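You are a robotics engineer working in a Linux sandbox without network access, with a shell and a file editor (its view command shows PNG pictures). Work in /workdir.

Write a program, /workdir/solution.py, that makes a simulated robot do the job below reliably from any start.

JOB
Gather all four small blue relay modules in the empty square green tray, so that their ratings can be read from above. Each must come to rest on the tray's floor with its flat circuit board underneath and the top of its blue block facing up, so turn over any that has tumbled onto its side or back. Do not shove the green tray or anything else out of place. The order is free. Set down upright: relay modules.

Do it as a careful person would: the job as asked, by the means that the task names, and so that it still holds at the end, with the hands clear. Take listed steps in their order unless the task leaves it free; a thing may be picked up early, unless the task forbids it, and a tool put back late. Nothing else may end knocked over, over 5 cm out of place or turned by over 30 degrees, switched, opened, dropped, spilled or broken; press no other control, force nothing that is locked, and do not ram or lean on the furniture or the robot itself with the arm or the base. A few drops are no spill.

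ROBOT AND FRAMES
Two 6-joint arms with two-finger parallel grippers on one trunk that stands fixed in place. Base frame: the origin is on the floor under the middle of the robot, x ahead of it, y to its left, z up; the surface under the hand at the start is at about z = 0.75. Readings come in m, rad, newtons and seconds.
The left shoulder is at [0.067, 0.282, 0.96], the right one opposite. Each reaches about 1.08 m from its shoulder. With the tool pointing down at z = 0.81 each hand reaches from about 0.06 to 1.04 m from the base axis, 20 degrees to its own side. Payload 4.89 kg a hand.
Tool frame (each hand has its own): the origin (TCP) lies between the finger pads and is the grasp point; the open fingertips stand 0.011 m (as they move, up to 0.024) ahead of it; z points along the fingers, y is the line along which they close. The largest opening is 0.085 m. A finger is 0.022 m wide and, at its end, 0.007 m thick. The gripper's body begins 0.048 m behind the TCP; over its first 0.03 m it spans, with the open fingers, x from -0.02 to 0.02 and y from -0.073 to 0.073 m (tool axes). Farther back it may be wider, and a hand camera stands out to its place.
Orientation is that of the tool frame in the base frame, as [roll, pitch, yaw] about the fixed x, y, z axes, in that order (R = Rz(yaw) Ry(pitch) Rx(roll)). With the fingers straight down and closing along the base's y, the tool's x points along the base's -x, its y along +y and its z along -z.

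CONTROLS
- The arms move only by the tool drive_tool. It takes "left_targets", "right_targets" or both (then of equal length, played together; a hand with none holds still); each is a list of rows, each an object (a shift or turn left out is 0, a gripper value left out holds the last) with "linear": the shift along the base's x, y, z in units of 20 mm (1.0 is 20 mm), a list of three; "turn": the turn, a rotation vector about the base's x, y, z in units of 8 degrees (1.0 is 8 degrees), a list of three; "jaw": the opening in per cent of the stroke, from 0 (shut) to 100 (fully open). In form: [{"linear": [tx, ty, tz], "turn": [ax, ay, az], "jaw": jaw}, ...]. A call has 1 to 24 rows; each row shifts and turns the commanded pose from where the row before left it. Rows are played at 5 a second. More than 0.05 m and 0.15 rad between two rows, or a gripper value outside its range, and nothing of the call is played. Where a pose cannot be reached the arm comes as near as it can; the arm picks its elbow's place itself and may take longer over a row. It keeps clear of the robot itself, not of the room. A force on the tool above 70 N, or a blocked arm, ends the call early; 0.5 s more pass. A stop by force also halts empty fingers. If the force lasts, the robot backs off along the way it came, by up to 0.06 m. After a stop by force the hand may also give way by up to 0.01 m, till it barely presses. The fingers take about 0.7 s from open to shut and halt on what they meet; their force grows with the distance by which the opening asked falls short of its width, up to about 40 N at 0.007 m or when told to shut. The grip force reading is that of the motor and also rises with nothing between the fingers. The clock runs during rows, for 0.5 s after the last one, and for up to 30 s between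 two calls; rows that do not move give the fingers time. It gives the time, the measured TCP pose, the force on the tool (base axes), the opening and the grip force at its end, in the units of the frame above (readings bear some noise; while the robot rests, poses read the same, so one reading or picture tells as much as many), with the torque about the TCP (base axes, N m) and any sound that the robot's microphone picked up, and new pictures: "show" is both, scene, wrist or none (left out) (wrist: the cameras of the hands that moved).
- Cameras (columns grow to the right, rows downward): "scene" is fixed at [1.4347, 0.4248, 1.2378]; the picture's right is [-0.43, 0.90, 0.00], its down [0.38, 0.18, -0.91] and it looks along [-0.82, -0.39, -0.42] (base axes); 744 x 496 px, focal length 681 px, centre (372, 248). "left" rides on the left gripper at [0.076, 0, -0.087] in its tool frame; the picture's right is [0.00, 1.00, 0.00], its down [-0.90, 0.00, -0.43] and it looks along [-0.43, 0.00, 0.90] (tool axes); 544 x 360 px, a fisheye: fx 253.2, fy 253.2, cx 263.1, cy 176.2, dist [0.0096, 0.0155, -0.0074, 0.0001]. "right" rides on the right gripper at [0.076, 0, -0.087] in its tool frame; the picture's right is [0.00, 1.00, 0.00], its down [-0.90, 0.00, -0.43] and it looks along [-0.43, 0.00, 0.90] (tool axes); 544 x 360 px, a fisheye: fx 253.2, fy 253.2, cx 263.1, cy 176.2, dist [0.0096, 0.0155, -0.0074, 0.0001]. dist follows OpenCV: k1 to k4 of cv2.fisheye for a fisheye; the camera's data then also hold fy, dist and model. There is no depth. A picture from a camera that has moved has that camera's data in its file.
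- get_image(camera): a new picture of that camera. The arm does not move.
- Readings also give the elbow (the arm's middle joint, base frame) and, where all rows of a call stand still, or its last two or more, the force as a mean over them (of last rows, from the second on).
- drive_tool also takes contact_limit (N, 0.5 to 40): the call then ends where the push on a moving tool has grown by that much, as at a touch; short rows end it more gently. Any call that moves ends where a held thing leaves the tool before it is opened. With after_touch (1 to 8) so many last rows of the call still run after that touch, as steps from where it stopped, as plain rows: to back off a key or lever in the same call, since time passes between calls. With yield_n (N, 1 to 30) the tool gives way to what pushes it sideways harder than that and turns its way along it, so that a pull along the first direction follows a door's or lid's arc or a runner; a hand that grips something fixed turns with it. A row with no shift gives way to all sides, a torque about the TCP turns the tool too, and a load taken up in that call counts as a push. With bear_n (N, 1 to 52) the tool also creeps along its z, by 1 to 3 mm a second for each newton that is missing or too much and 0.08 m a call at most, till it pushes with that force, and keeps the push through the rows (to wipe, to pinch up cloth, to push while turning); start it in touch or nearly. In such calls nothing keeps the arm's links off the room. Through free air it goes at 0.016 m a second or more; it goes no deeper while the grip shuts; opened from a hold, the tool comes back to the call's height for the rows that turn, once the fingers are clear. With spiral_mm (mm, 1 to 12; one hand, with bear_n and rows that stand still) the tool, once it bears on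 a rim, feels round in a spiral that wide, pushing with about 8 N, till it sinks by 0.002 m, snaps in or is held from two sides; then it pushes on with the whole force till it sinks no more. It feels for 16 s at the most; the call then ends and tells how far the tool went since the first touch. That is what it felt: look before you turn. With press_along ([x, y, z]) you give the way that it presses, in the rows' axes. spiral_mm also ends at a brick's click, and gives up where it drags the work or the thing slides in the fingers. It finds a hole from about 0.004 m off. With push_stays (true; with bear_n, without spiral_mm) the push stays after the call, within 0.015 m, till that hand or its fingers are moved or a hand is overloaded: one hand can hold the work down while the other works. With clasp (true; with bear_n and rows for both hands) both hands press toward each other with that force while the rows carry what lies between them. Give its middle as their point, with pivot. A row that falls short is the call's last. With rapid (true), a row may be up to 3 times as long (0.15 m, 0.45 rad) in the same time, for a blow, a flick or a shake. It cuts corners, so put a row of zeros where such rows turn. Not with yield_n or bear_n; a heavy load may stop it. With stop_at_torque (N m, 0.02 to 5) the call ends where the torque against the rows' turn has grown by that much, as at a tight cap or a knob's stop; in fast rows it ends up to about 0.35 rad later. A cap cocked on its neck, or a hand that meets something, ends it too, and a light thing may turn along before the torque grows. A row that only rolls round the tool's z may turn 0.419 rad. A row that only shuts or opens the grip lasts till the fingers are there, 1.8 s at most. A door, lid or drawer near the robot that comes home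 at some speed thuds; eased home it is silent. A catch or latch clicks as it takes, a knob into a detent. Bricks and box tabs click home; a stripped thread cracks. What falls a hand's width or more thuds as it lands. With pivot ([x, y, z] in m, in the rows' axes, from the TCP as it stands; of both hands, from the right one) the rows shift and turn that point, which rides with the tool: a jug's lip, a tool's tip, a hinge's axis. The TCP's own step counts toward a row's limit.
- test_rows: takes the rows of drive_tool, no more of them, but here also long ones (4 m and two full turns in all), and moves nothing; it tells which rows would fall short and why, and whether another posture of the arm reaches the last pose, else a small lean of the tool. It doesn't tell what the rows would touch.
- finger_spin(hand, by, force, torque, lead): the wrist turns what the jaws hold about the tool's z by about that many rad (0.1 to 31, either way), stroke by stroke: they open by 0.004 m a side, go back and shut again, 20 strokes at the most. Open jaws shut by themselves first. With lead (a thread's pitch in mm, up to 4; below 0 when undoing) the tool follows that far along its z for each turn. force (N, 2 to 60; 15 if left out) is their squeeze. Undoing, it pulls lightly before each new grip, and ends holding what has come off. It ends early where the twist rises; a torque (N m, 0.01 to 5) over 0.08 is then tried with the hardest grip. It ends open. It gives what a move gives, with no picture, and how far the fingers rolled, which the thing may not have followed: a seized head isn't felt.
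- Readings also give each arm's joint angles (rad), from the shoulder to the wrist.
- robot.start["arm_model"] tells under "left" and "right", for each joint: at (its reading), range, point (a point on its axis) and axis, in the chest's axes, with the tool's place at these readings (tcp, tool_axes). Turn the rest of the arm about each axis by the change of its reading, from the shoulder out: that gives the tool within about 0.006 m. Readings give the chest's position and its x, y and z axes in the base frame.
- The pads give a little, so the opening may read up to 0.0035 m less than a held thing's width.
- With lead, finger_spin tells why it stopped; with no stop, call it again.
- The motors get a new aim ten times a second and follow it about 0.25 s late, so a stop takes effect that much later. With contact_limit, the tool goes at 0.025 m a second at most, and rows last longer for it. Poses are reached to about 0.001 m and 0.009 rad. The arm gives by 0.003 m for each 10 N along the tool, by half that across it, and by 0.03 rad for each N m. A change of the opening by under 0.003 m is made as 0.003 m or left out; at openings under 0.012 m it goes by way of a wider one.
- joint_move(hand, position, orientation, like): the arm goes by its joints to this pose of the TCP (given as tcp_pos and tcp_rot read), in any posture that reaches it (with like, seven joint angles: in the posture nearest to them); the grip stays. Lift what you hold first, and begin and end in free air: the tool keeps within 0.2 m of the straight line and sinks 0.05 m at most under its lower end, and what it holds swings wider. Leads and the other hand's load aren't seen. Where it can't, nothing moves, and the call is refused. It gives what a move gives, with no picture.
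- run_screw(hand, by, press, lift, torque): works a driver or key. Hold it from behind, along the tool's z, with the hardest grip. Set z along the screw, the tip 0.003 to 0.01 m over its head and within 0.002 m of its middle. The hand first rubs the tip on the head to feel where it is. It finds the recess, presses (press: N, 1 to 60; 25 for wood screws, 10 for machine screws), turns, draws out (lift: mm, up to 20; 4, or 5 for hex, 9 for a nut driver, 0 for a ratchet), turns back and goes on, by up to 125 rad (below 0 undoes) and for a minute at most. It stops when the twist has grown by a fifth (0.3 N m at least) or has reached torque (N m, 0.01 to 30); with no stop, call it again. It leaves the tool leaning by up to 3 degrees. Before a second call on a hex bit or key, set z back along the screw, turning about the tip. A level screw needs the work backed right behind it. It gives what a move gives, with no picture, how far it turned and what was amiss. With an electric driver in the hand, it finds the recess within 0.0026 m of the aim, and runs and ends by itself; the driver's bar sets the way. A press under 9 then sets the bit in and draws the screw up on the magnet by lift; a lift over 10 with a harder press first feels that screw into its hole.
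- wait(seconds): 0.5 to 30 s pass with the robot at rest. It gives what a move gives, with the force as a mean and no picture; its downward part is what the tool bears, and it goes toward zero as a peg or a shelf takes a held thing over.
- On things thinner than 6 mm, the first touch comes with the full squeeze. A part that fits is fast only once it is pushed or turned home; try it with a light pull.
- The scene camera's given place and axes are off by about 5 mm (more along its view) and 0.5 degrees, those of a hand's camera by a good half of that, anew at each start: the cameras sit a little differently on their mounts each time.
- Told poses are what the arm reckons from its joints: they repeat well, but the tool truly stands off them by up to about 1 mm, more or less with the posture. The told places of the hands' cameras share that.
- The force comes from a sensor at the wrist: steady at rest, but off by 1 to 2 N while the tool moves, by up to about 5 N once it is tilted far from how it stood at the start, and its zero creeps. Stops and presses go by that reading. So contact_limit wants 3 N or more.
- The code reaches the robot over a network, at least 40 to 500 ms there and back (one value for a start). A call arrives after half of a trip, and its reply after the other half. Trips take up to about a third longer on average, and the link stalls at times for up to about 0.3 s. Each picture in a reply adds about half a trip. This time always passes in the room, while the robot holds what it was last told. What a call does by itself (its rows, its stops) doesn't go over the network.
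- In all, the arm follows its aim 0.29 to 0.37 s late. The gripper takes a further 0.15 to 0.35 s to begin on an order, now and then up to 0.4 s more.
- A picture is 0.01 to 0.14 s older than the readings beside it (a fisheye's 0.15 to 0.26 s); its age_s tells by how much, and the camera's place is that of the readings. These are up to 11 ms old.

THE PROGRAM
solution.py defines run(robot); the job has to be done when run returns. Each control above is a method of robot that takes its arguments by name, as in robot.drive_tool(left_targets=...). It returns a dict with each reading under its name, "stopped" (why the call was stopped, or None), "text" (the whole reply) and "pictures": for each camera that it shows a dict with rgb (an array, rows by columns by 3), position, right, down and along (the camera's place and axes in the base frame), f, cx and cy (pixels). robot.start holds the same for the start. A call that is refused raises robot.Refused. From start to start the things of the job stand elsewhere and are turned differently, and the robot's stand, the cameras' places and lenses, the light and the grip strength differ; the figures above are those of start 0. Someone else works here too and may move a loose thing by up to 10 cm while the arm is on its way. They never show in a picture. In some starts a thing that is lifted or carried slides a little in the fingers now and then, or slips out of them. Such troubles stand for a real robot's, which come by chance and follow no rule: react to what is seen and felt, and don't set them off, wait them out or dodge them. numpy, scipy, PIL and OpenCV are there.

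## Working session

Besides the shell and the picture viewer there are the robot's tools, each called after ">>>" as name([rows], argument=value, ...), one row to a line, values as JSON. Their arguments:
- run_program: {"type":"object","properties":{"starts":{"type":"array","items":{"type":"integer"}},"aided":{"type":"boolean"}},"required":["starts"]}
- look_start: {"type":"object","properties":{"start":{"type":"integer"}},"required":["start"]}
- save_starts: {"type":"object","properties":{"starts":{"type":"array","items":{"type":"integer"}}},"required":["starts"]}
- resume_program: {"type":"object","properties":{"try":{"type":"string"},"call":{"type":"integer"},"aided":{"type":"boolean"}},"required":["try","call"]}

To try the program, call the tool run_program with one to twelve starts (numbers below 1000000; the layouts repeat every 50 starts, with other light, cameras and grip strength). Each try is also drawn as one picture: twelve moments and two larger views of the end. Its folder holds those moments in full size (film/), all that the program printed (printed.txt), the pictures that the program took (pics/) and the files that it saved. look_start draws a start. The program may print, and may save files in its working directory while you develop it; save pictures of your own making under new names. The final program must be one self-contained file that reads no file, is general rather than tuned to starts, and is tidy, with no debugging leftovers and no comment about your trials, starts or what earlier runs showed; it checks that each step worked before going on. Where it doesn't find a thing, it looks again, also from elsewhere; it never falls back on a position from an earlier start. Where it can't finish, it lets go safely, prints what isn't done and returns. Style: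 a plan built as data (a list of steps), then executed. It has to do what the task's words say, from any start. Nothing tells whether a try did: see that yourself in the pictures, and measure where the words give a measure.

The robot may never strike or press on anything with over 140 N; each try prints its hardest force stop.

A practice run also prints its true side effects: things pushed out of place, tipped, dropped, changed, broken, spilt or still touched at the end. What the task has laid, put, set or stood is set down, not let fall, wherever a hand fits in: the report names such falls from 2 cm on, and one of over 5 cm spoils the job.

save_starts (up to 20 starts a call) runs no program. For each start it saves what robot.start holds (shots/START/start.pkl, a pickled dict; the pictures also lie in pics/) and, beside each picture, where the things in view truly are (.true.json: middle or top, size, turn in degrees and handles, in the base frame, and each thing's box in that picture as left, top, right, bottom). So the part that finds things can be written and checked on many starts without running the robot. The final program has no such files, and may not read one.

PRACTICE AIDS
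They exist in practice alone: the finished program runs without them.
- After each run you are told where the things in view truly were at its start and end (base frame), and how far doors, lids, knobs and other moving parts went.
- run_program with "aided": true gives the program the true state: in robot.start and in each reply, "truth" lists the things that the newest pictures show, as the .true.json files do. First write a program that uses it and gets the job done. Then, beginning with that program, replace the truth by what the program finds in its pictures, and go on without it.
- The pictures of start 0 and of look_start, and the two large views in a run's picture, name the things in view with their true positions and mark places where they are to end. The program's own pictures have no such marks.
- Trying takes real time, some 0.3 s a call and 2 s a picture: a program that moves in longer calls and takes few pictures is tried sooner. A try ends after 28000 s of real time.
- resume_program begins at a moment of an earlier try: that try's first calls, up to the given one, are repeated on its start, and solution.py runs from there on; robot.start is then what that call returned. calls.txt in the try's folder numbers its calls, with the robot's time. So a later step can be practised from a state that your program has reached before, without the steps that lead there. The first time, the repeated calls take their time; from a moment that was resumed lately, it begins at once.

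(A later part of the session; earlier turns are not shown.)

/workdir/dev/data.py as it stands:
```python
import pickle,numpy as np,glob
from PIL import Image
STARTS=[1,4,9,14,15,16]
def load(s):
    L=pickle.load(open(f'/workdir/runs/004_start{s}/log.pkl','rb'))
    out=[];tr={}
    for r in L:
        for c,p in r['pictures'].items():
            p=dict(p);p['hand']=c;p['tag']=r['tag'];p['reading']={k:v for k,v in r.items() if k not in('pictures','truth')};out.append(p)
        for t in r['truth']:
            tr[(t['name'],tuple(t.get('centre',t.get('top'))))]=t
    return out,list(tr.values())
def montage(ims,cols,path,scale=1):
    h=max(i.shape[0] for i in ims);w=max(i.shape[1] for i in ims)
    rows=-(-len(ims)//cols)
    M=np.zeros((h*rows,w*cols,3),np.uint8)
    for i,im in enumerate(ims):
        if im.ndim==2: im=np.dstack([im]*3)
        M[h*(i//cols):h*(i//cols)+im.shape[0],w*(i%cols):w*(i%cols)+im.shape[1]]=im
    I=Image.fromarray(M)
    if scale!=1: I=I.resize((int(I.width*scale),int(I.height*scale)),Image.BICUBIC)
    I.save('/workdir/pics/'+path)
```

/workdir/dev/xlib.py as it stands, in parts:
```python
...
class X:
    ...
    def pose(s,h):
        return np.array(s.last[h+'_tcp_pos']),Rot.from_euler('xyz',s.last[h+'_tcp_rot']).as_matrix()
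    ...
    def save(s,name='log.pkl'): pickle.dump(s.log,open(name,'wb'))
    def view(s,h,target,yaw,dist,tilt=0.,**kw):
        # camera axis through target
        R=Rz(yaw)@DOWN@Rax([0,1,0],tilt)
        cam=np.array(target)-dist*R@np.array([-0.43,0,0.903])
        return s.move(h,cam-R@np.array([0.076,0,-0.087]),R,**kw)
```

View /workdir/pics/a.png

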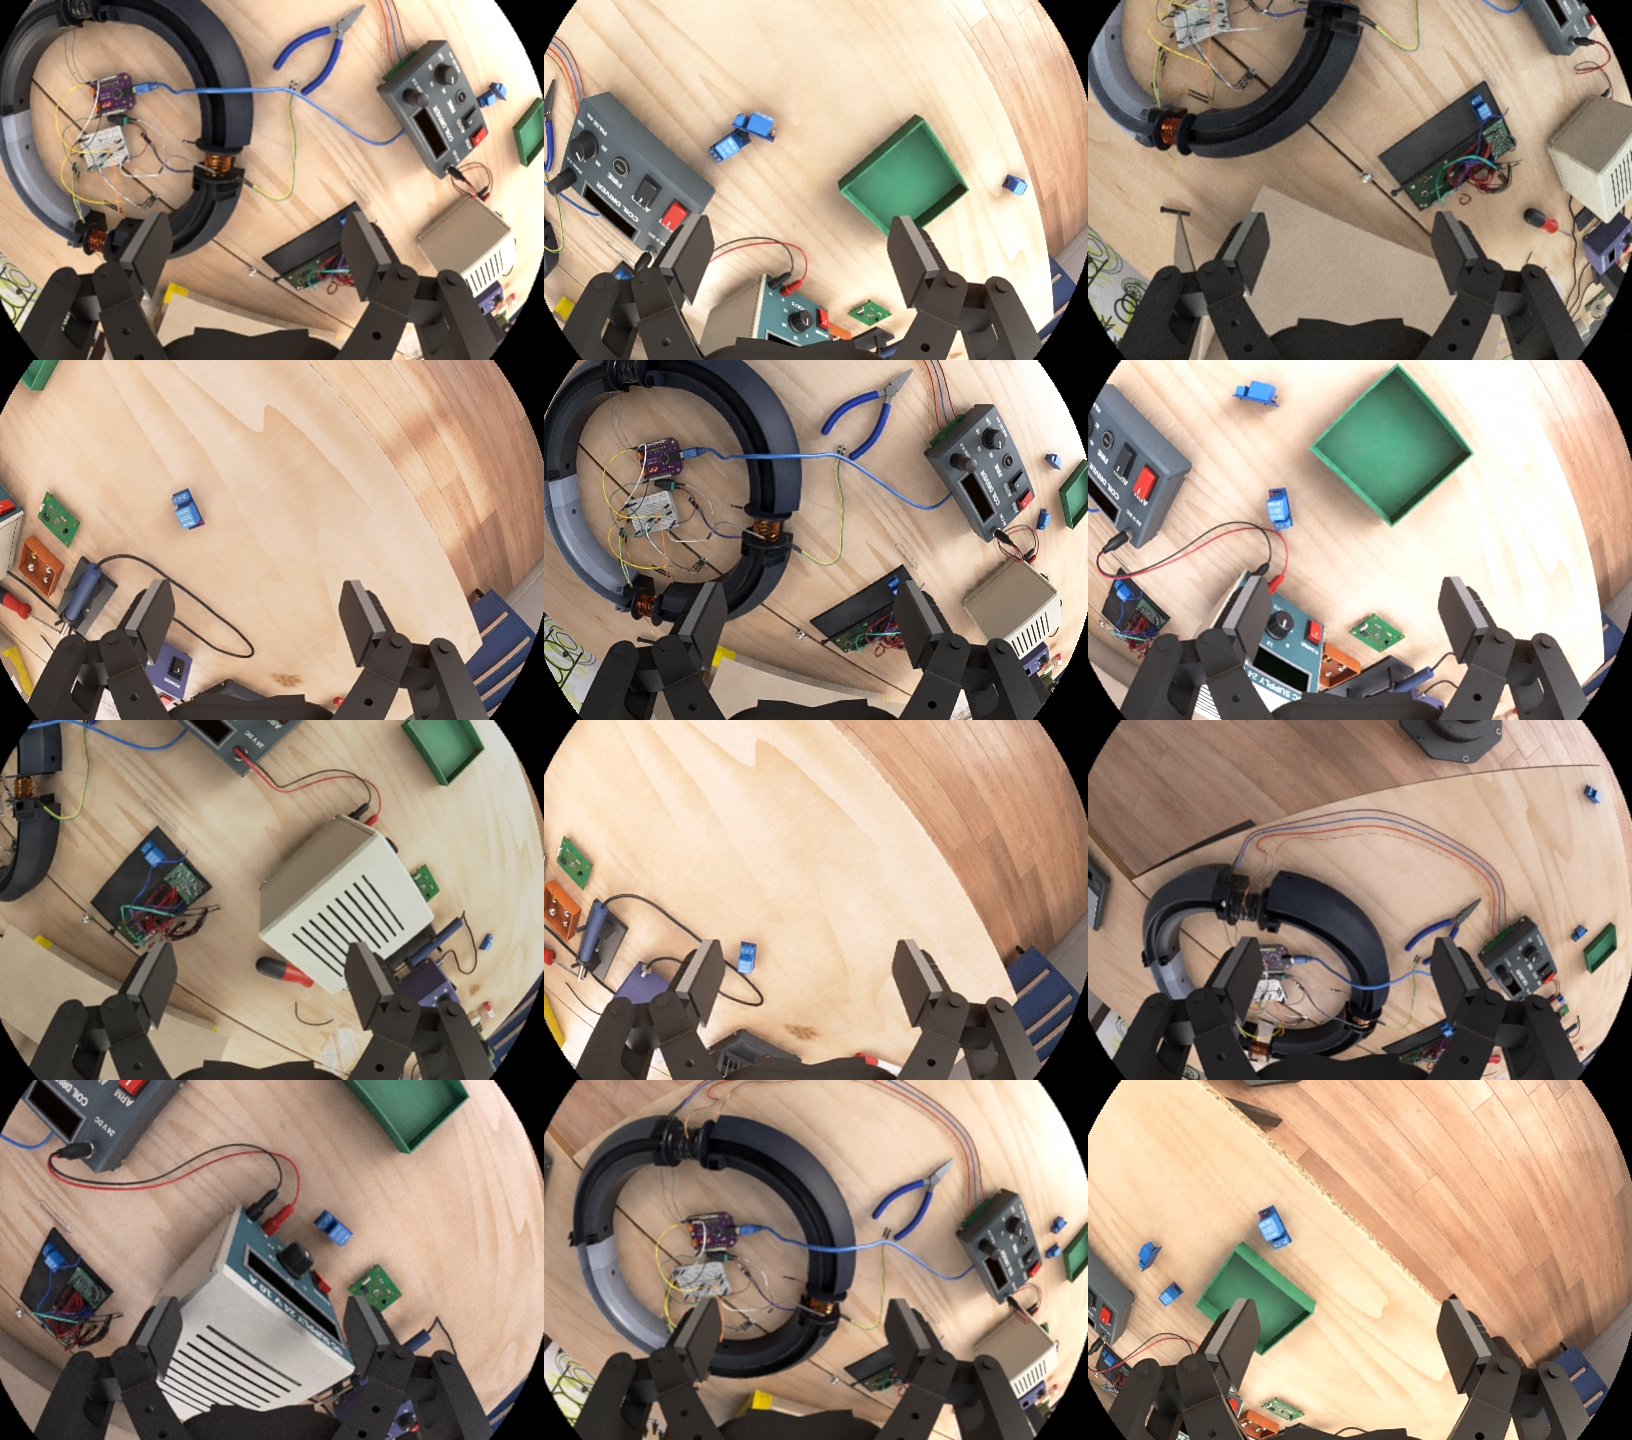

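```bash
mkdir -p /workdir/src; cd /workdir; cat > src/a_shapes.py <<'E'
"""Gather the four relay modules upright in the green tray.

The hand cameras survey the bench: box models fitted to the pictures give the poses of the tray
and the modules, and stereo matching gives a height map of everything else. Each move of a module
is planned as a list of steps against that map and the arms' reach, executed, and checked by
looking again. A tumbled module is turned on a free patch of the table, a quarter turn at a time.
"""
import itertools
from collections import namedtuple
from dataclasses import dataclass, field
from functools import lru_cache

import cv2
import numpy as np
from scipy.spatial import cKDTree
from scipy.spatial.transform import Rotation

# ---------------------------------------------------------------------------- poses and shapes

MM = 0.001
TABLE = 0.75
HANDS = ("left", "right")
X, Y, Z = np.eye(3)
POINTING_DOWN = np.diag([-1.0, 1.0, -1.0])


def turn(axis, angle=1.0):
    return cv2.Rodrigues(np.asarray(axis, float) * angle)[0]


def turn_between(start, end):
    return Rotation.from_matrix(end @ start.T).as_rotvec()


def norm(v):
    return np.linalg.norm(v, axis=-1)


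def unit(v):
    return v / (norm(v)[..., None] + 1e-12)


@dataclass(eq=False)
class Pose:
    """A frame: its origin p and its axes, the columns of R."""
    p: np.ndarray
    R: np.ndarray

    def __matmul__(self, other):
        return Pose(self.p + self.R @ other.p, self.R @ other.R)

    def __call__(self, points):
        return points @ self.R.T + self.p

    def inverse(self):
        return Pose(-self.R.T @ self.p, self.R.T)

    def shifted(self, shift):
        return Pose(self.p + shift, self.R)

    def nudged(self, twist):
        return Pose(self.p + twist[:3], turn(twist[3:]) @ self.R)

    def near(self, other, metres, degrees):
        return (norm(self.p - other.p) < metres
                and norm(turn_between(self.R, other.R)) < np.radians(degrees))


def box(x, y, z):
    """The eight corners of a box whose spans are given in millimetres."""
    return np.array(list(itertools.product(sorted(x), sorted(y), sorted(z)))) * MM


FACES = np.array([[0, 1, 3, 2], [4, 6, 7, 5], [0, 4, 5, 1], [2, 3, 7, 6], [0, 2, 6, 4], [1, 5, 7, 3]])

# A module's frame: x across, y from the terminal to the pin header, z from the board to the label.
BOARD = box((-8.5, 8.5), (-19.5, 19.5), (-8.6, -7.0))
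TERMINAL = box((-7.5, 7.5), (-19.0, -11.5), (-7.0, 2.5))
BLOCK = box((-7.7, 7.7), (-7.5, 11.5), (-7.0, 8.4))
HEADER = box((-3.8, 3.8), (14.0, 16.5), (-7.0, -4.5))
MODULE = np.array([BOARD, TERMINAL, BLOCK, HEADER])
MODULE_CORNERS = MODULE.reshape(-1, 3)

# The tray's frame lies in the middle of its underside.
TRAY = np.array([box((-50, 50), (-50, 50), (0, 20))])


def fingertip(opening):
    """How far the fingertips stand ahead of the TCP; they swing forward as they close."""
    return np.sqrt(0.0571 ** 2 - (opening / 2 - 0.0049) ** 2) - 0.0328


def link(half_width, start, end, radius):
    """A flat link of the gripper between two joints (y, z), in millimetres."""
    dy, dz = np.subtract(end, start)
    shape = box((-half_width, half_width), (-radius, np.hypot(dy, dz) + radius), (-radius, radius))
    return Pose(np.r_[0, start] * MM, turn(X, np.arctan2(dz, dy)))(shape)


def finger_boxes(opening):
    """Both fingers with their links, and the palm, in the tool frame."""
    w, t = opening / 2 / MM, fingertip(opening) / MM
    knuckle_y, knuckle_z = np.interp(w, (0, 25, 43), (55, 62, 62)), np.interp(w, (0, 43), (-63, -87))
    boxes = [box((-20, 20), (-43, 43), (-100, -66))]
    for s in (-1, 1):
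        boxes += [box((-11, 11), (s * w, s * (w + 7)), (t - 38, t)),
                  box((-8, 8), (s * (w + 7), s * (w + 13)), (t - 45, t - 5)),
                  link(19.5, (s * (w + 8), t - 45), (s * 13, -77), 5.5),
                  link(13.5, (s * (w + 8), t - 45), (s * (w + 25), t - 53), 5.5),
                  link(13.5, (s * (w + 25), t - 53), (s * knuckle_y, knuckle_z), 5.5)]
    return boxes


HAND_FITTINGS = [box((64, 100), (-13, 13), (-118, -82)), box((36, 70), (-6, 6), (-118, -100)),
                 box((-58, -30), (-18, 18), (-118, -75))]
E
cat > src/b_camera.py <<'E'


# ---------------------------------------------------------------------------- pictures

@lru_cache(maxsize=None)
def pixel_rays(shape, lens):
    """The unit ray of every pixel of a fisheye picture, in the camera's axes."""
    fx, fy, cx, cy, *k = lens
    rows, columns = np.indices(shape)
    flat = np.dstack([(columns - cx) / fx, (rows - cy) / fy])
    angles = np.linspace(0, 1.5, 600)
    angle = np.interp(norm(flat), angles * np.polyval([*k[::-1], 1], angles ** 2), angles)
    return np.dstack([unit(flat) * np.sin(angle)[..., None], np.cos(angle)]).astype(np.float32)


def grown(mask, pixels):
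    return cv2.dilate(mask.astype(np.uint8), disc(pixels)) > 0


def disc(radius):
    offsets = np.arange(-int(radius), int(radius) + 1)
    return (np.hypot(offsets[:, None], offsets) <= radius + 0.3).astype(np.uint8)


def blurred(image, sigma):
    return cv2.GaussianBlur(image, (0, 0), sigma)


def ramp(value, low, high):
    return np.clip((value - low) / (high - low), 0, 1)


def blueness(rgb):
    r, g, b = np.moveaxis(rgb, -1, 0)
    return np.minimum(ramp((b - r) / (b + 20), 0.12, 0.32), ramp((b - g) / (b + 20), 0.06, 0.16))


def greenness(rgb):
    r, g, b = np.moveaxis(rgb, -1, 0)
    return np.minimum(ramp((g - r) / (g + 20), 0.04, 0.24), ramp((g - b) / (g + 20), 0.03, 0.12))


class View:
    """A picture from a hand camera, with the state of that hand."""

    def __init__(self, picture, hand, tool, opening):
        self.hand, self.tool, self.opening = hand, tool, opening
        self.rgb = np.asarray(picture["rgb"], np.float32)
        self.lens = (picture["f"], picture["fy"], picture["cx"], picture["cy"], *picture["dist"])
        self.rays = pixel_rays(self.rgb.shape[:2], self.lens)
        axes = np.column_stack([picture[name] for name in ("right", "down", "along")])
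        self.told = Pose(np.array(picture["position"], float), axes)
        self.mount(np.zeros(3))

    def mount(self, offset):
        """Correct the camera's place by an offset in tool axes, and mask out the hand itself."""
        self.camera = self.told.shifted(self.tool.R @ offset)
        hidden = (self.rays[..., 2] < np.cos(1.02)).astype(np.uint8)
        for corners in finger_boxes(self.opening):
            outline = cv2.convexHull(self.project(self.tool(corners)).round().astype(np.int32))
            cv2.fillConvexPoly(hidden, outline, 1)
        self.visible = ~grown(hidden, 2)

    def project(self, points):
        fx, fy, cx, cy, *k = self.lens
        local = (points - self.camera.p) @ self.camera.R
        angle = np.minimum(np.arctan2(norm(local[..., :2]), local[..., 2]), 1.5)
        radius = angle * np.polyval([*k[::-1], 1], angle ** 2)
        return unit(local[..., :2]) * radius[..., None] * (fx, fy) + (cx, cy)

    def sample(self, image, grid):
        """The image's values where a two-dimensional grid of points shows in this view."""
        return cv2.remap(image.astype(np.float32), self.project(grid).astype(np.float32), None, cv2.INTER_LINEAR)

    def share_seen(self, points):
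        return float(self.sample(self.visible, points.reshape(1, -1, 3)).mean())

    def on_plane(self, column, row, height):
        ray = self.camera.R @ self.rays[int(round(row)), int(round(column))]
        return self.camera.p + ray * (height - self.camera.p[2]) / min(ray[2], -1e-3)
E
cat > dev/env.py <<'E'
import glob,sys,time
for _f in sorted(glob.glob('/workdir/src/[a-y]_*.py')): exec(compile(open(_f).read(),_f,'exec'))
from data import *
np.set_printoptions(precision=4,suppress=True,linewidth=170)
def mkview(p,hand,rd):
    tool=Pose(np.array(rd[hand+'_tcp_pos']),Rotation.from_euler('xyz',rd[hand+'_tcp_rot']).as_matrix())
    return View(p,hand,tool,rd[hand+'_gripper_width'])
def views(s):
    P,tr=load(s); V=[]
    for p in P:
        v=mkview(p,p['hand'],p['reading']); v.tag=p['tag']; V.append(v)
    return V,tr
def oldviews(run):
    V=[]
    for r in pickle.load(open(f'/workdir/runs/{run}/log.pkl','rb')):
        if r['cam']!='scene':
            v=mkview(r['pictures'][r['cam']],r['cam'],r['last']); v.tag=r['tag']; v.truth=r['truth']; V.append(v)
    return V
def tpose(t):
    R=turn(Z,np.radians(t['yaw']))
    if t['tilt']>45: R=turn(Z,np.radians(t['yaw']+180))@turn(Y,np.radians(-t['tilt']))
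    return Pose(np.array(t['centre']),R)
def wire(im,proj,boxes,k,off=(0,0),col=(255,255,0),cam=None):
    for b in boxes:
        uv=(proj(b)-off+0.5)*k-0.5
        for f in FACES:
            if cam is not None and (b[f].mean(0)-b.mean(0))@(cam-b[f].mean(0))<0: continue
            cv2.polylines(im,[(uv[f]*16).round().astype(np.int32)],True,col,1,cv2.LINE_AA,4)
def crop(v,c,r=40,k=4,pose=None,boxes=None):
    u=v.project(np.array(c)).round().astype(int)-r
    im=np.pad(v.rgb*np.where(v.visible,1,0.6)[...,None],((300,300),(300,300),(0,0)))[u[1]+300:u[1]+300+2*r,u[0]+300:u[0]+300+2*r].astype(np.uint8)
    im=cv2.resize(im,None,fx=k,fy=k,interpolation=cv2.INTER_CUBIC)
    if pose is not None: wire(im,v.project,pose(MODULE if boxes is None else boxes),k,u,cam=v.camera.p)
    return im
E
cd dev; cat > t1.py <<'E'
from env import *
L=pickle.load(open('/workdir/runs/002_start0/log.pkl','rb'))
ims=[]
for r in L:
    if r['cam']=='scene':
        p=r['pictures']['scene']; rd=r['last']
        tool=Pose(np.array(rd['left_tcp_pos']),Rotation.from_euler('xyz',rd['left_tcp_rot']).as_matrix())
        def proj(P):
            d=P-p['position']; return np.stack([d@p['right'],d@p['down']],-1)/(d@p['along'])[...,None]*p['f']+(p['cx'],p['cy'])
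        print(proj(np.array([0.824,0.411,0.759])))
        im=cv2.resize(p['rgb'][240:490,544:744],None,fx=2.6,fy=2.6,interpolation=cv2.INTER_CUBIC)
        im=(255*(im/255)**0.6).astype(np.uint8)
        wire(im,proj,[tool(b) for b in finger_boxes(rd['left_gripper_width'])+HAND_FITTINGS],2.6,(544,240),cam=p['position'])
        wire(im,proj,Pose(np.array([0.824,0.411,0.759]),turn(Z,np.radians(163)))(MODULE),2.6,(544,240),cam=p['position'])
        ims.append(im)
V=oldviews('003_start0')
for v in [V[3],V[12],views(1)[0][22]]:
    im=(255*(v.rgb/255)**0.7).astype(np.uint8); im[~v.visible&grown(v.visible,1)]=(255,0,0); ims.append(im)
montage(ims,3,'a.png')
Image.open('/workdir/pics/a.png').crop((0,0,1632,1010)).save('/workdir/pics/a.png')
E
python3 t1.py
```

```text
[614.0635 442.4978]
[614.0635 442.4978]
[614.0635 442.4978]
```

View /workdir/pics/a.png

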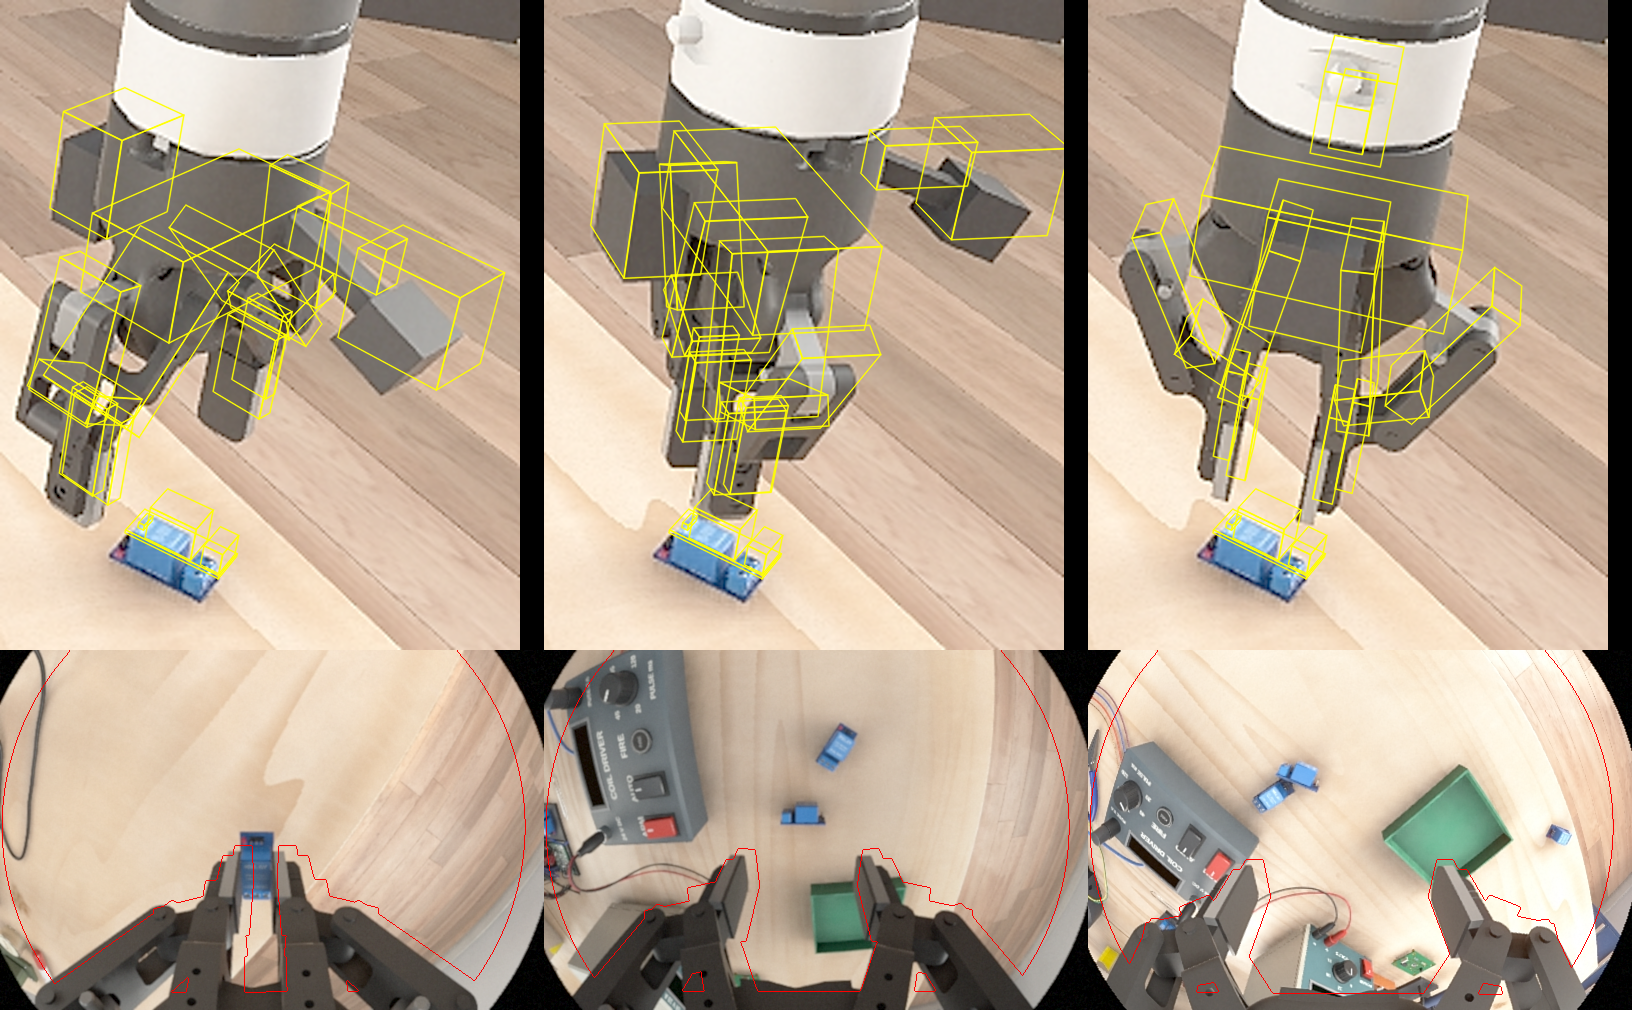

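```bash
cd /workdir; cat > src/c_fit.py <<'E'


# ---------------------------------------------------------------------------- fitting box models

def face_cover(boxes, rays, softness):
    """How much of each ray's pixel each face covers; the boxes are given from the camera's place."""
    faces = boxes[:, FACES]
    middles = faces.mean(axis=2)
    outward = unit(middles - boxes.mean(axis=1, keepdims=True))
    facing = (outward * middles).sum(axis=-1) < 0
    sides = unit(np.cross(faces, np.roll(faces, -1, axis=2)))
    sides *= np.sign((sides * middles[:, :, None]).sum(axis=-1))[..., None] / softness
    edge = np.tanh(sides[facing].astype(np.float32) @ rays.T)
    cover = np.zeros((*facing.shape, len(rays)), np.float32)
    cover[facing] = np.maximum(edge[:, 0] + edge[:, 2], 0) * np.maximum(edge[:, 1] + edge[:, 3], 0) / 4
    # A box hides another if it lies wholly beyond one of that one's visible faces.
    beyond = np.einsum("afk,bck->abfc", outward, boxes) - (outward * middles).sum(axis=-1)[:, None, :, None]
    hidden_by = ((beyond.min(axis=-1) > -1e-5) & facing[:, None]).any(axis=-1)
    open_share = 1 - np.minimum(cover.sum(axis=1), 1)
    for index, in_front in enumerate(hidden_by):
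        cover[index] *= open_share[in_front].prod(axis=0)
    return cover.reshape(-1, len(rays)).T


class Patch:
    """The part of a view around a thing of one colour, and how it would look without that thing."""

    TINT_WEIGHT = 60.0

    def __init__(self, view, centre, radius, tint_of, ignore=()):
        self.view = view
        reach = radius * view.lens[0] / norm(centre - view.camera.p) * 1.2 + 8
        size = view.rgb.shape[1::-1]
        self.corner = np.clip(view.project(centre) - reach, 0, np.subtract(size, 8)).astype(int)
        end = np.clip(view.project(centre) + reach, self.corner + 8, size).astype(int)
        window = np.s_[self.corner[1]:end[1], self.corner[0]:end[0]]
        rgb = view.rgb[window]
        self.tint = tint_of(blurred(rgb, 0.6))
        self.usable = view.visible[window] & ~grown(self.silhouette(ignore), 1)
        self.rays = view.rays[window] @ view.camera.R.T.astype(np.float32)
        plain = (~grown(self.tint > 0.3, 2) & view.visible[window]).astype(np.float32)[..., None]
        weighted = np.dstack([rgb * plain, plain])
        spread = weighted + sum(w * blurred(weighted, s) for s, w in ((1.5, 1e-2), (5, 1e-4), (15, 1e-6)))
        self.background = np.dstack([spread[..., :3] / (spread[..., 3:] + 1e-15), np.zeros_like(self.tint)])
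        self.seen = np.dstack([rgb, self.TINT_WEIGHT * self.tint])

    def silhouette(self, boxes):
        mask = np.zeros(self.tint.shape, np.uint8)
        for corners in boxes:
            outline = ((self.view.project(corners) - self.corner) * 16).round().astype(np.int32)
            cv2.fillConvexPoly(mask, cv2.convexHull(outline), 1, shift=4)
        return mask > 0

    def pixels_around(self, boxes, margin):
        inside = self.silhouette(boxes)
        chosen = grown(inside, margin) & self.usable
        return self.rays[chosen], self.seen[chosen] - self.background[chosen], self.background[chosen]


def robust(residual):
    return np.sqrt((residual ** 2).sum(axis=-1) + 15.0 ** 2)


def fit_boxes(patches, boxes_in, spreads, rounds=8):
    """Find the parameters with which a box model looks most like the patches.

    boxes_in(parameters, view) gives the model's boxes, and spreads tells how far each parameter may
    plausibly lie from zero. Returns the parameters and how much of the pictures the model explains.
    """
    spreads = np.asarray(spreads, float)
    count, probe = len(spreads), 0.02
    state, gain, pixels = np.zeros(count), 0.0, []
    for number in range(rounds + 1):
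        if number % 4 == 0:
            pixels = [patch.pixels_around(boxes_in(state * spreads, patch.view), 5) for patch in patches]
        curvature, slope, gain = 30 * np.eye(count), -30 * state, 0.0
        for patch, (rays, wanted, background) in zip(patches, pixels):
            if len(rays) < 20:
                continue
            view = patch.view
            softness = (2.0 if number < rounds // 3 else 1.1) / view.lens[0]
            probes = np.vstack([state, state + probe * np.eye(count)]) if number < rounds else [state]
            covers = [face_cover(boxes_in(s * spreads, view) - view.camera.p, rays, softness) for s in probes]
            cover = covers[0]
            front = wanted + cover.sum(axis=1, keepdims=True) * background
            mean = front.sum(axis=0) / (cover.sum() + 1)
            colours = np.linalg.solve(cover.T @ cover + 0.5 * np.eye(cover.shape[1]), cover.T @ front + 0.5 * mean)
            colours = np.clip(colours, 0, 255).astype(np.float32)
            colours[:, 3] = Patch.TINT_WEIGHT
            drawn = [c @ colours - c.sum(axis=1, keepdims=True) * background for c in covers]
            residual = wanted - drawn[0]
            gain += float((robust(wanted) - robust(residual)).sum())
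            if number < rounds:
                weight = robust(residual)[:, None] ** -0.5
                jacobian = np.array([((d - drawn[0]) * weight).ravel() for d in drawn[1:]]) / probe
                curvature += jacobian @ jacobian.T
                slope += jacobian @ (residual * weight).ravel()
        if number < rounds:
            state += np.clip(1.4 * np.linalg.solve(curvature, slope), -1, 1)
    return state * spreads, gain


def fit_pose(patches, shape, pose, freedoms, rounds=8):
    """Refine a pose along the given twists, each scaled to its plausible error."""
    amounts, gain = fit_boxes(patches, lambda a, _: pose.nudged(a @ freedoms)(shape), np.ones(len(freedoms)), rounds)
    return pose.nudged(amounts @ freedoms), gain


ANY_WAY = np.diag([4 * MM, 4 * MM, 4 * MM, 0.2, 0.2, 0.2])
LEVEL = ANY_WAY[[0, 1, 2, 5]]
SLIDING = ANY_WAY[[0, 1, 5]]
E
cd dev; cat > t2.py <<'E'
from env import *
# joint fit of camera mount and module dimensions on the close-ups of start 0
V=oldviews('002_start0')
C=Pose(np.array([0.824,0.411,0.7586]),turn(Z,np.radians(163)))
B=tpose(dict(centre=[0.606,0.011,0.758],yaw=-139,tilt=94)); print(B.R)
B=Pose(B.p,turn(Z,np.radians(-139))@turn(Y,np.radians(94)));print(B.R)
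vs=[v for v in V if v.tag in 'BC']
P=[Patch(v,(C if v.tag=='C' else B).p,0.03,blueness) for v in vs]
def shape(d):
    d=d*1000
    return np.array([box((-8.5-d[0],8.5+d[0]),(-19.5,19.5),(-8.6,-7+d[1])),box((-7.5-d[2],7.5+d[2]),(-19+d[3],-11.5+d[4]),(-7+d[1],2.5+d[5])),
      box((-7.7-d[6],7.7+d[6]),(-7.5+d[7],11.5+d[8]),(-7+d[1],8.4+d[9])),box((-3.8+d[10],3.8+d[11]),(14+d[12],16.5+d[12]),(-7+d[1],-4.5+d[13]))])
def posef(a,v):
    p=C.nudged(np.r_[a[6:9],0,0,a[9]]) if v.tag=='C' else B.nudged(a[10:16])
    true=v.told@Pose(a[:3],turn(a[3:6]))
    return v.told@true.inverse()@p
sp=[.004]*3+[.006]*3+[.002,.002,.001,.05]+[.002,.002,.001,.05,.05,.05]+[.0007]*14
t=time.time()
a,g=fit_boxes(P,lambda a,v:posef(a,v)(shape(a[16:])),sp,24)
print(time.time()-t,g,a[:3],np.degrees(a[3:6]),a[6:16]); S=shape(a[16:]); print(np.c_[S.min(1),S.max(1)]*1000)
montage([crop(v,posef(a,v).p,40,4,posef(a,v),S) for v in vs[:10]],5,'a.png')
E
python3 t2.py
```

```text
[[-0.0526 -0.6561 -0.7529]
 [-0.0458  0.7547 -0.6545]
 [ 0.9976  0.     -0.0698]]
[[ 0.0526  0.6561 -0.7529]
 [ 0.0458 -0.7547 -0.6545]
 [-0.9976  0.     -0.0698]]
3.3444554805755615 -39475.99279785156 [ 0.0306  0.0688 -0.0606] [ 5.6158 -2.489  -0.1874] [ 0.0008  0.0042  0.0033  0.0657 -0.0168 -0.0054 -0.0035  0.1191  0.1903 -0.0127]
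[[ -0.0384 -19.5     -8.6      0.0384  19.5     -8.4428]
 [ -7.422  -19.8643  -8.4428   7.422  -18.7308  -2.4668]
 [ -2.0031  -0.3992  -8.4428   2.0031   8.7861   0.6376]
 [ -1.3632  21.2975  -8.4428   5.4292  23.7975  -7.7768]]
```

View /workdir/pics/a.png

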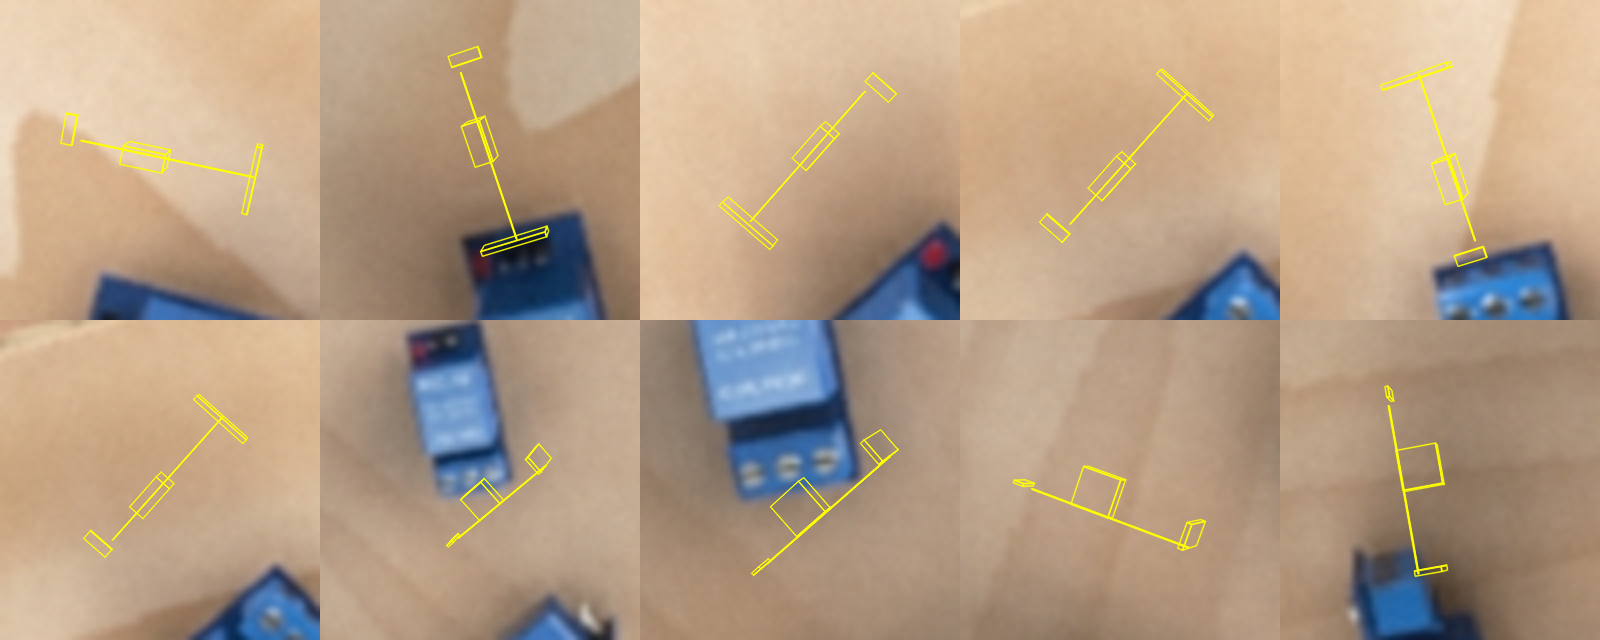

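```bash
cd /workdir; python3 - <<'E'
import re
s=open('src/c_fit.py').read()
s=s.replace("""            state += np.clip(1.4 * np.linalg.solve(curvature, slope), -1, 1)
""","""            step = 1.3 * np.linalg.solve(curvature + 0.002 * np.diag(np.diag(curvature)), slope)
            state += step / max(1.0, np.abs(step).max() / 0.7)
""")
open('src/c_fit.py','w').write(s)
E
cd dev; sed -i '/^B=Pose(B.p/d; s/; print(B.R)//' t2.py; python3 t2.py
```

```text
3.6696581840515137 2076417.04296875 [ 0.006   0.0072 -0.0102] [ 0.6686 -0.8134  0.6866] [ 0.0005  0.0004  0.0127 -0.0153  0.0001 -0.001   0.011  -0.0048  0.0101 -0.0238]
[[ -8.5798 -19.5     -8.6      8.5798  19.5     -7.208 ]
 [ -7.3543 -17.8507  -7.208    7.3543 -10.6374   1.1567]
 [ -7.4812  -6.4166  -7.208    7.4812  12.3967   7.2564]
 [ -5.6399  15.5185  -7.208    3.0508  18.0185  -5.1512]]
```

View /workdir/pics/a.png

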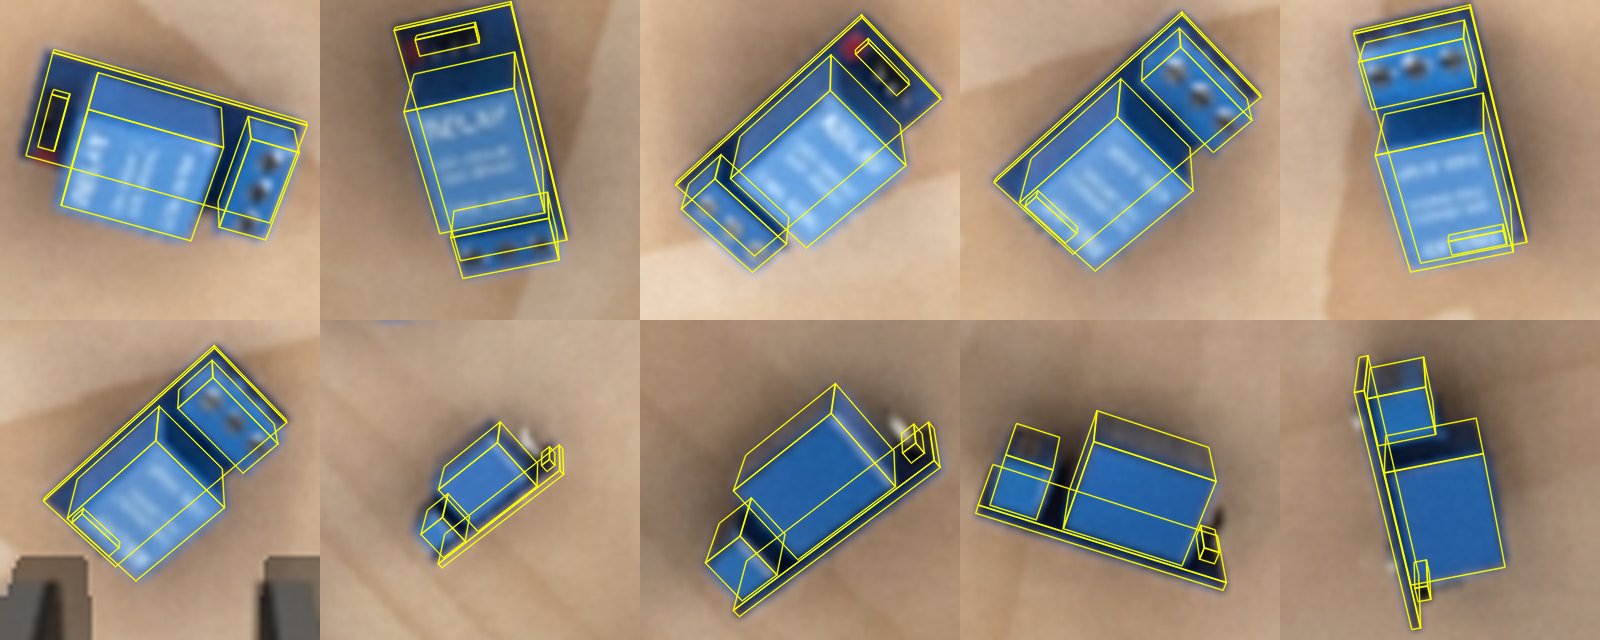

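```bash
cd /workdir; sed -i 's/count, probe = len(spreads), 0.02/count, probe = len(spreads), 0.003/' src/c_fit.py; cd dev; sed -i 's/\[.002,.002,.001,.05\]+\[.002,.002,.001,/[.002,.002,.00001,.05]+[.002,.002,.001,/' t2.py; python3 t2.py
cat > t3.py <<'E'
from env import *
# true mount from truth
out={}
for s in STARTS:
    V,tr=views(s)
    ms=[tpose(t).shifted([0,0,-.0003 if t['tilt']<45 else 0]) for t in tr if t['name']=='relay module']
    t=[t for t in tr if t['name']=='pin tray' and 'top' in t][0]; T=Pose(np.r_[t['top'][:2],.75],turn(Z,np.radians(t['yaw'])))
    for h in HANDS:
        P=[];obj={}
        import copy
        for v in V:
            if v.hand!=h: continue
            for m in ms+[T]:
                sh=TRAY if m is T else MODULE
                if v.share_seen(m(sh))>0.95 and norm(m.p-v.camera.p)<0.5 and (m is T or blueness(v.sample(v.rgb,m.p[None,None]))[0,0]>0.5):
                    w=copy.copy(v); obj[id(w)]=(m,sh); P.append(Patch(w,m.p,0.085 if m is T else 0.035,greenness if m is T else blueness))
        def pf(a,v): return v.told@(v.told@Pose(a[:3],turn(a[3:6]))).inverse()@obj[id(v)][0]
        a,g=fit_boxes(P,lambda a,v:pf(a,v)(obj[id(v)][1]),[.003]*3+[.006]*3,32)
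        v=P[0].view; Rtc=v.tool.R.T@v.told.R
        # per-view residual
        res=[]
        for p in P:
            m,sh=obj[id(p.view)]; p0=pf(a,p.view); q,_=fit_pose([p],sh,p0,SLIDING,6); res.append(norm(q.p-p0.p)*1000)
        out[s,h]=a
        print(s,h,len(P),'t(tool)',Rtc@a[:3]*1000,'rot',np.degrees(a[3:]),'res med/max %.2f %.2f'%(np.median(res),max(res)))
pickle.dump(out,open('mounts.pkl','wb'))
E
time python3 t3.py
```

```text
3.7907638549804688 2084210.1328125 [ 0.004  -0.0001  0.0015] [-0.0126 -0.0745  0.7264] [ 0.0006  0.0003 -0.     -0.0132  0.0001 -0.001  -0.0017  0.0014  0.021  -0.0181]
[[ -8.5573 -19.5     -8.6      8.5573  19.5     -7.2437]
 [ -7.3415 -17.8465  -7.2437   7.3415 -10.6448   1.1515]
 [ -7.4576  -6.4197  -7.2437   7.4576  12.3773   7.1909]
 [ -5.6702  15.4123  -7.2437   2.7071  17.9123  -5.0276]]
1 left 39 t(tool) [-2.3814  1.9778  5.157 ] rot [-0.3376  0.3316 -0.2072] res med/max 0.68 2.33
1 right 15 t(tool) [-2.2031  2.3081  1.373 ] rot [-0.225   0.1074  0.0377] res med/max 0.51 3.34
4 left 28 t(tool) [4.238  2.2874 0.7058] rot [-0.1671  0.1783 -0.0373] res med/max 0.92 5.34
4 right 13 t(tool) [ 1.7441 -0.2802 -2.4805] rot [0.1601 0.4127 0.4473] res med/max 0.69 1.72
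9 left 32 t(tool) [-1.0404 -2.2922  0.9216] rot [-0.1899 -0.0715  0.0857] res med/max 0.84 3.18
9 right 16 t(tool) [ 2.4886 -3.7636  4.3505] rot [-0.3028  0.236   0.4735] res med/max 0.71 2.03
14 left 24 t(tool) [ 1.6281 -2.9226  2.7923] rot [-0.3126  0.3425 -0.0082] res med/max 1.25 3.16
14 right 11 t(tool) [ 4.421  -1.1759  4.4301] rot [-0.3818  0.3463  0.2733] res med/max 0.49 1.55
15 left 32 t(tool) [ 2.0179  0.7901 -2.9516] rot [-0.0061  0.2977  0.2128] res med/max 1.00 1.95
15 right 13 t(tool) [-1.7558  2.5815  2.5112] rot [0.2677 0.1756 0.0457] res med/max 0.58 1.35
16 left 51 t(tool) [-4.3388  1.1406  7.5765] rot [-0.231  -0.0695 -0.2583] res med/max 1.06 4.53
16 right 14 t(tool) [ 1.5429 -1.7367  0.6556] rot [-0.0935  0.2542  0.0017] res med/max 0.53 1.20
real	0m25.394s
user	0m25.382s
sys	0m0.144s
```

```bash
cd /workdir; python3 - <<'E'
s=open('src/a_shapes.py').read()
i=s.index('BOARD = ');j=s.index("# The tray's frame")
s=s[:i]+'''BOARD = box((-8.5, 8.5), (-19.5, 19.5), (-7.7, -6.3))
TERMINAL = box((-7.4, 7.4), (-17.9, -10.6), (-6.3, 2.2))
BLOCK = box((-7.5, 7.5), (-6.4, 12.4), (-6.3, 8.3))
HEADER = box((-5.6, 2.6), (15.4, 17.9), (-6.3, -4.0))
SOLDER_PINS = box((-8.5, 8.5), (-19.5, 19.5), (-8.7, -7.7))
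MODULE = np.array([BOARD, TERMINAL, BLOCK, HEADER])
MODULE_CORNERS = np.vstack([*MODULE, SOLDER_PINS])

'''+s[j:]
open('src/a_shapes.py','w').write(s)
E
cd dev; python3 t3.py >/dev/null; cat > t4.py <<'E'
from env import *
import copy
M=pickle.load(open('mounts.pkl','rb'))
def darkness(rgb):
    return 1-ramp(rgb[...,0]/np.percentile(rgb[...,0],85),0.65,0.85)
ims=[];E=[]
for s in STARTS:
    V,tr=views(s)
    for h in HANDS:
        vs=[v for v in V if v.hand==h and v.tag=='survey']
        v=copy.copy(vs[0]); v.rgb=np.percentile([w.rgb for w in vs],85,axis=0).astype(np.float32); v.visible=np.ones_like(v.visible)
        fb=finger_boxes(v.opening); sh=np.array([fb[1],fb[2],fb[6],fb[7]])
        pose=v.tool
        for it in range(3):
            P=[Patch(v,pose(np.array([0.011,sg*0.046,0.006])),0.006,darkness) for sg in(-1,1)]
            pose,g=fit_pose(P,sh,pose,ANY_WAY[:3],12)
        off=v.tool.R.T@(v.tool.p-pose.p)
        a=M[s,h]; true=v.told@Pose(a[:3],turn(a[3:])); pt=v.tool(np.array([0.005,0,0.008]))
        eff=v.tool.R.T@(pt-(v.told@true.inverse())(pt))
        print(s,h,off*1000,(off-eff)*1000,int(g)); E.append(off-eff)
        if h=='left' or s<10: ims+=[crop(v,pose(np.array([0.011,sg*0.046,0.006])),32,4,pose,sh) for sg in(-1,1)]
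print(np.mean(E,0)*1000,np.std(E,0)*1000)
montage(ims,6,'a.png')
E
python3 t4.py
```

```text
1 left [-2.2204  2.5185  6.0761] [ 0.5695 -0.5894  1.1598] 262581
1 right [-1.6016  3.3674  3.0262] [2.0517 0.088  1.8706] 285808
4 left [4.1051 3.7939 1.8225] [0.3738 0.4947 1.1045] 265700
4 right [ 1.8576  1.1905 -3.221 ] [ 0.6887  0.0377 -0.7596] 216461
9 left [ 0.049  -1.6959  1.867 ] [1.1514 0.3947 0.9323] 252231
9 right [ 2.2397 -2.1022  3.2569] [ 1.0173  0.7115 -0.4195] 253939
14 left [ 1.6766 -1.583   3.4603] [0.7269 0.3332 0.9704] 240269
14 right [3.0813 1.292  4.0852] [0.6056 1.1146 0.0622] 241263
15 left [ 2.8227  1.7644 -2.0499] [ 1.0135 -0.3169  0.5171] 234871
15 right [0.0211 3.5297 2.0994] [ 2.1965 -0.1331 -0.5092] 217647
16 left [-3.5138  0.8834  9.0755] [ 0.7185 -0.2975  1.6315] 289461
16 right [ 2.3323  1.4695 -0.5909] [ 1.7709  1.851  -0.5658] 200866
[1.0737 0.3074 0.4995] [0.5827 0.6529 0.873 ]
```

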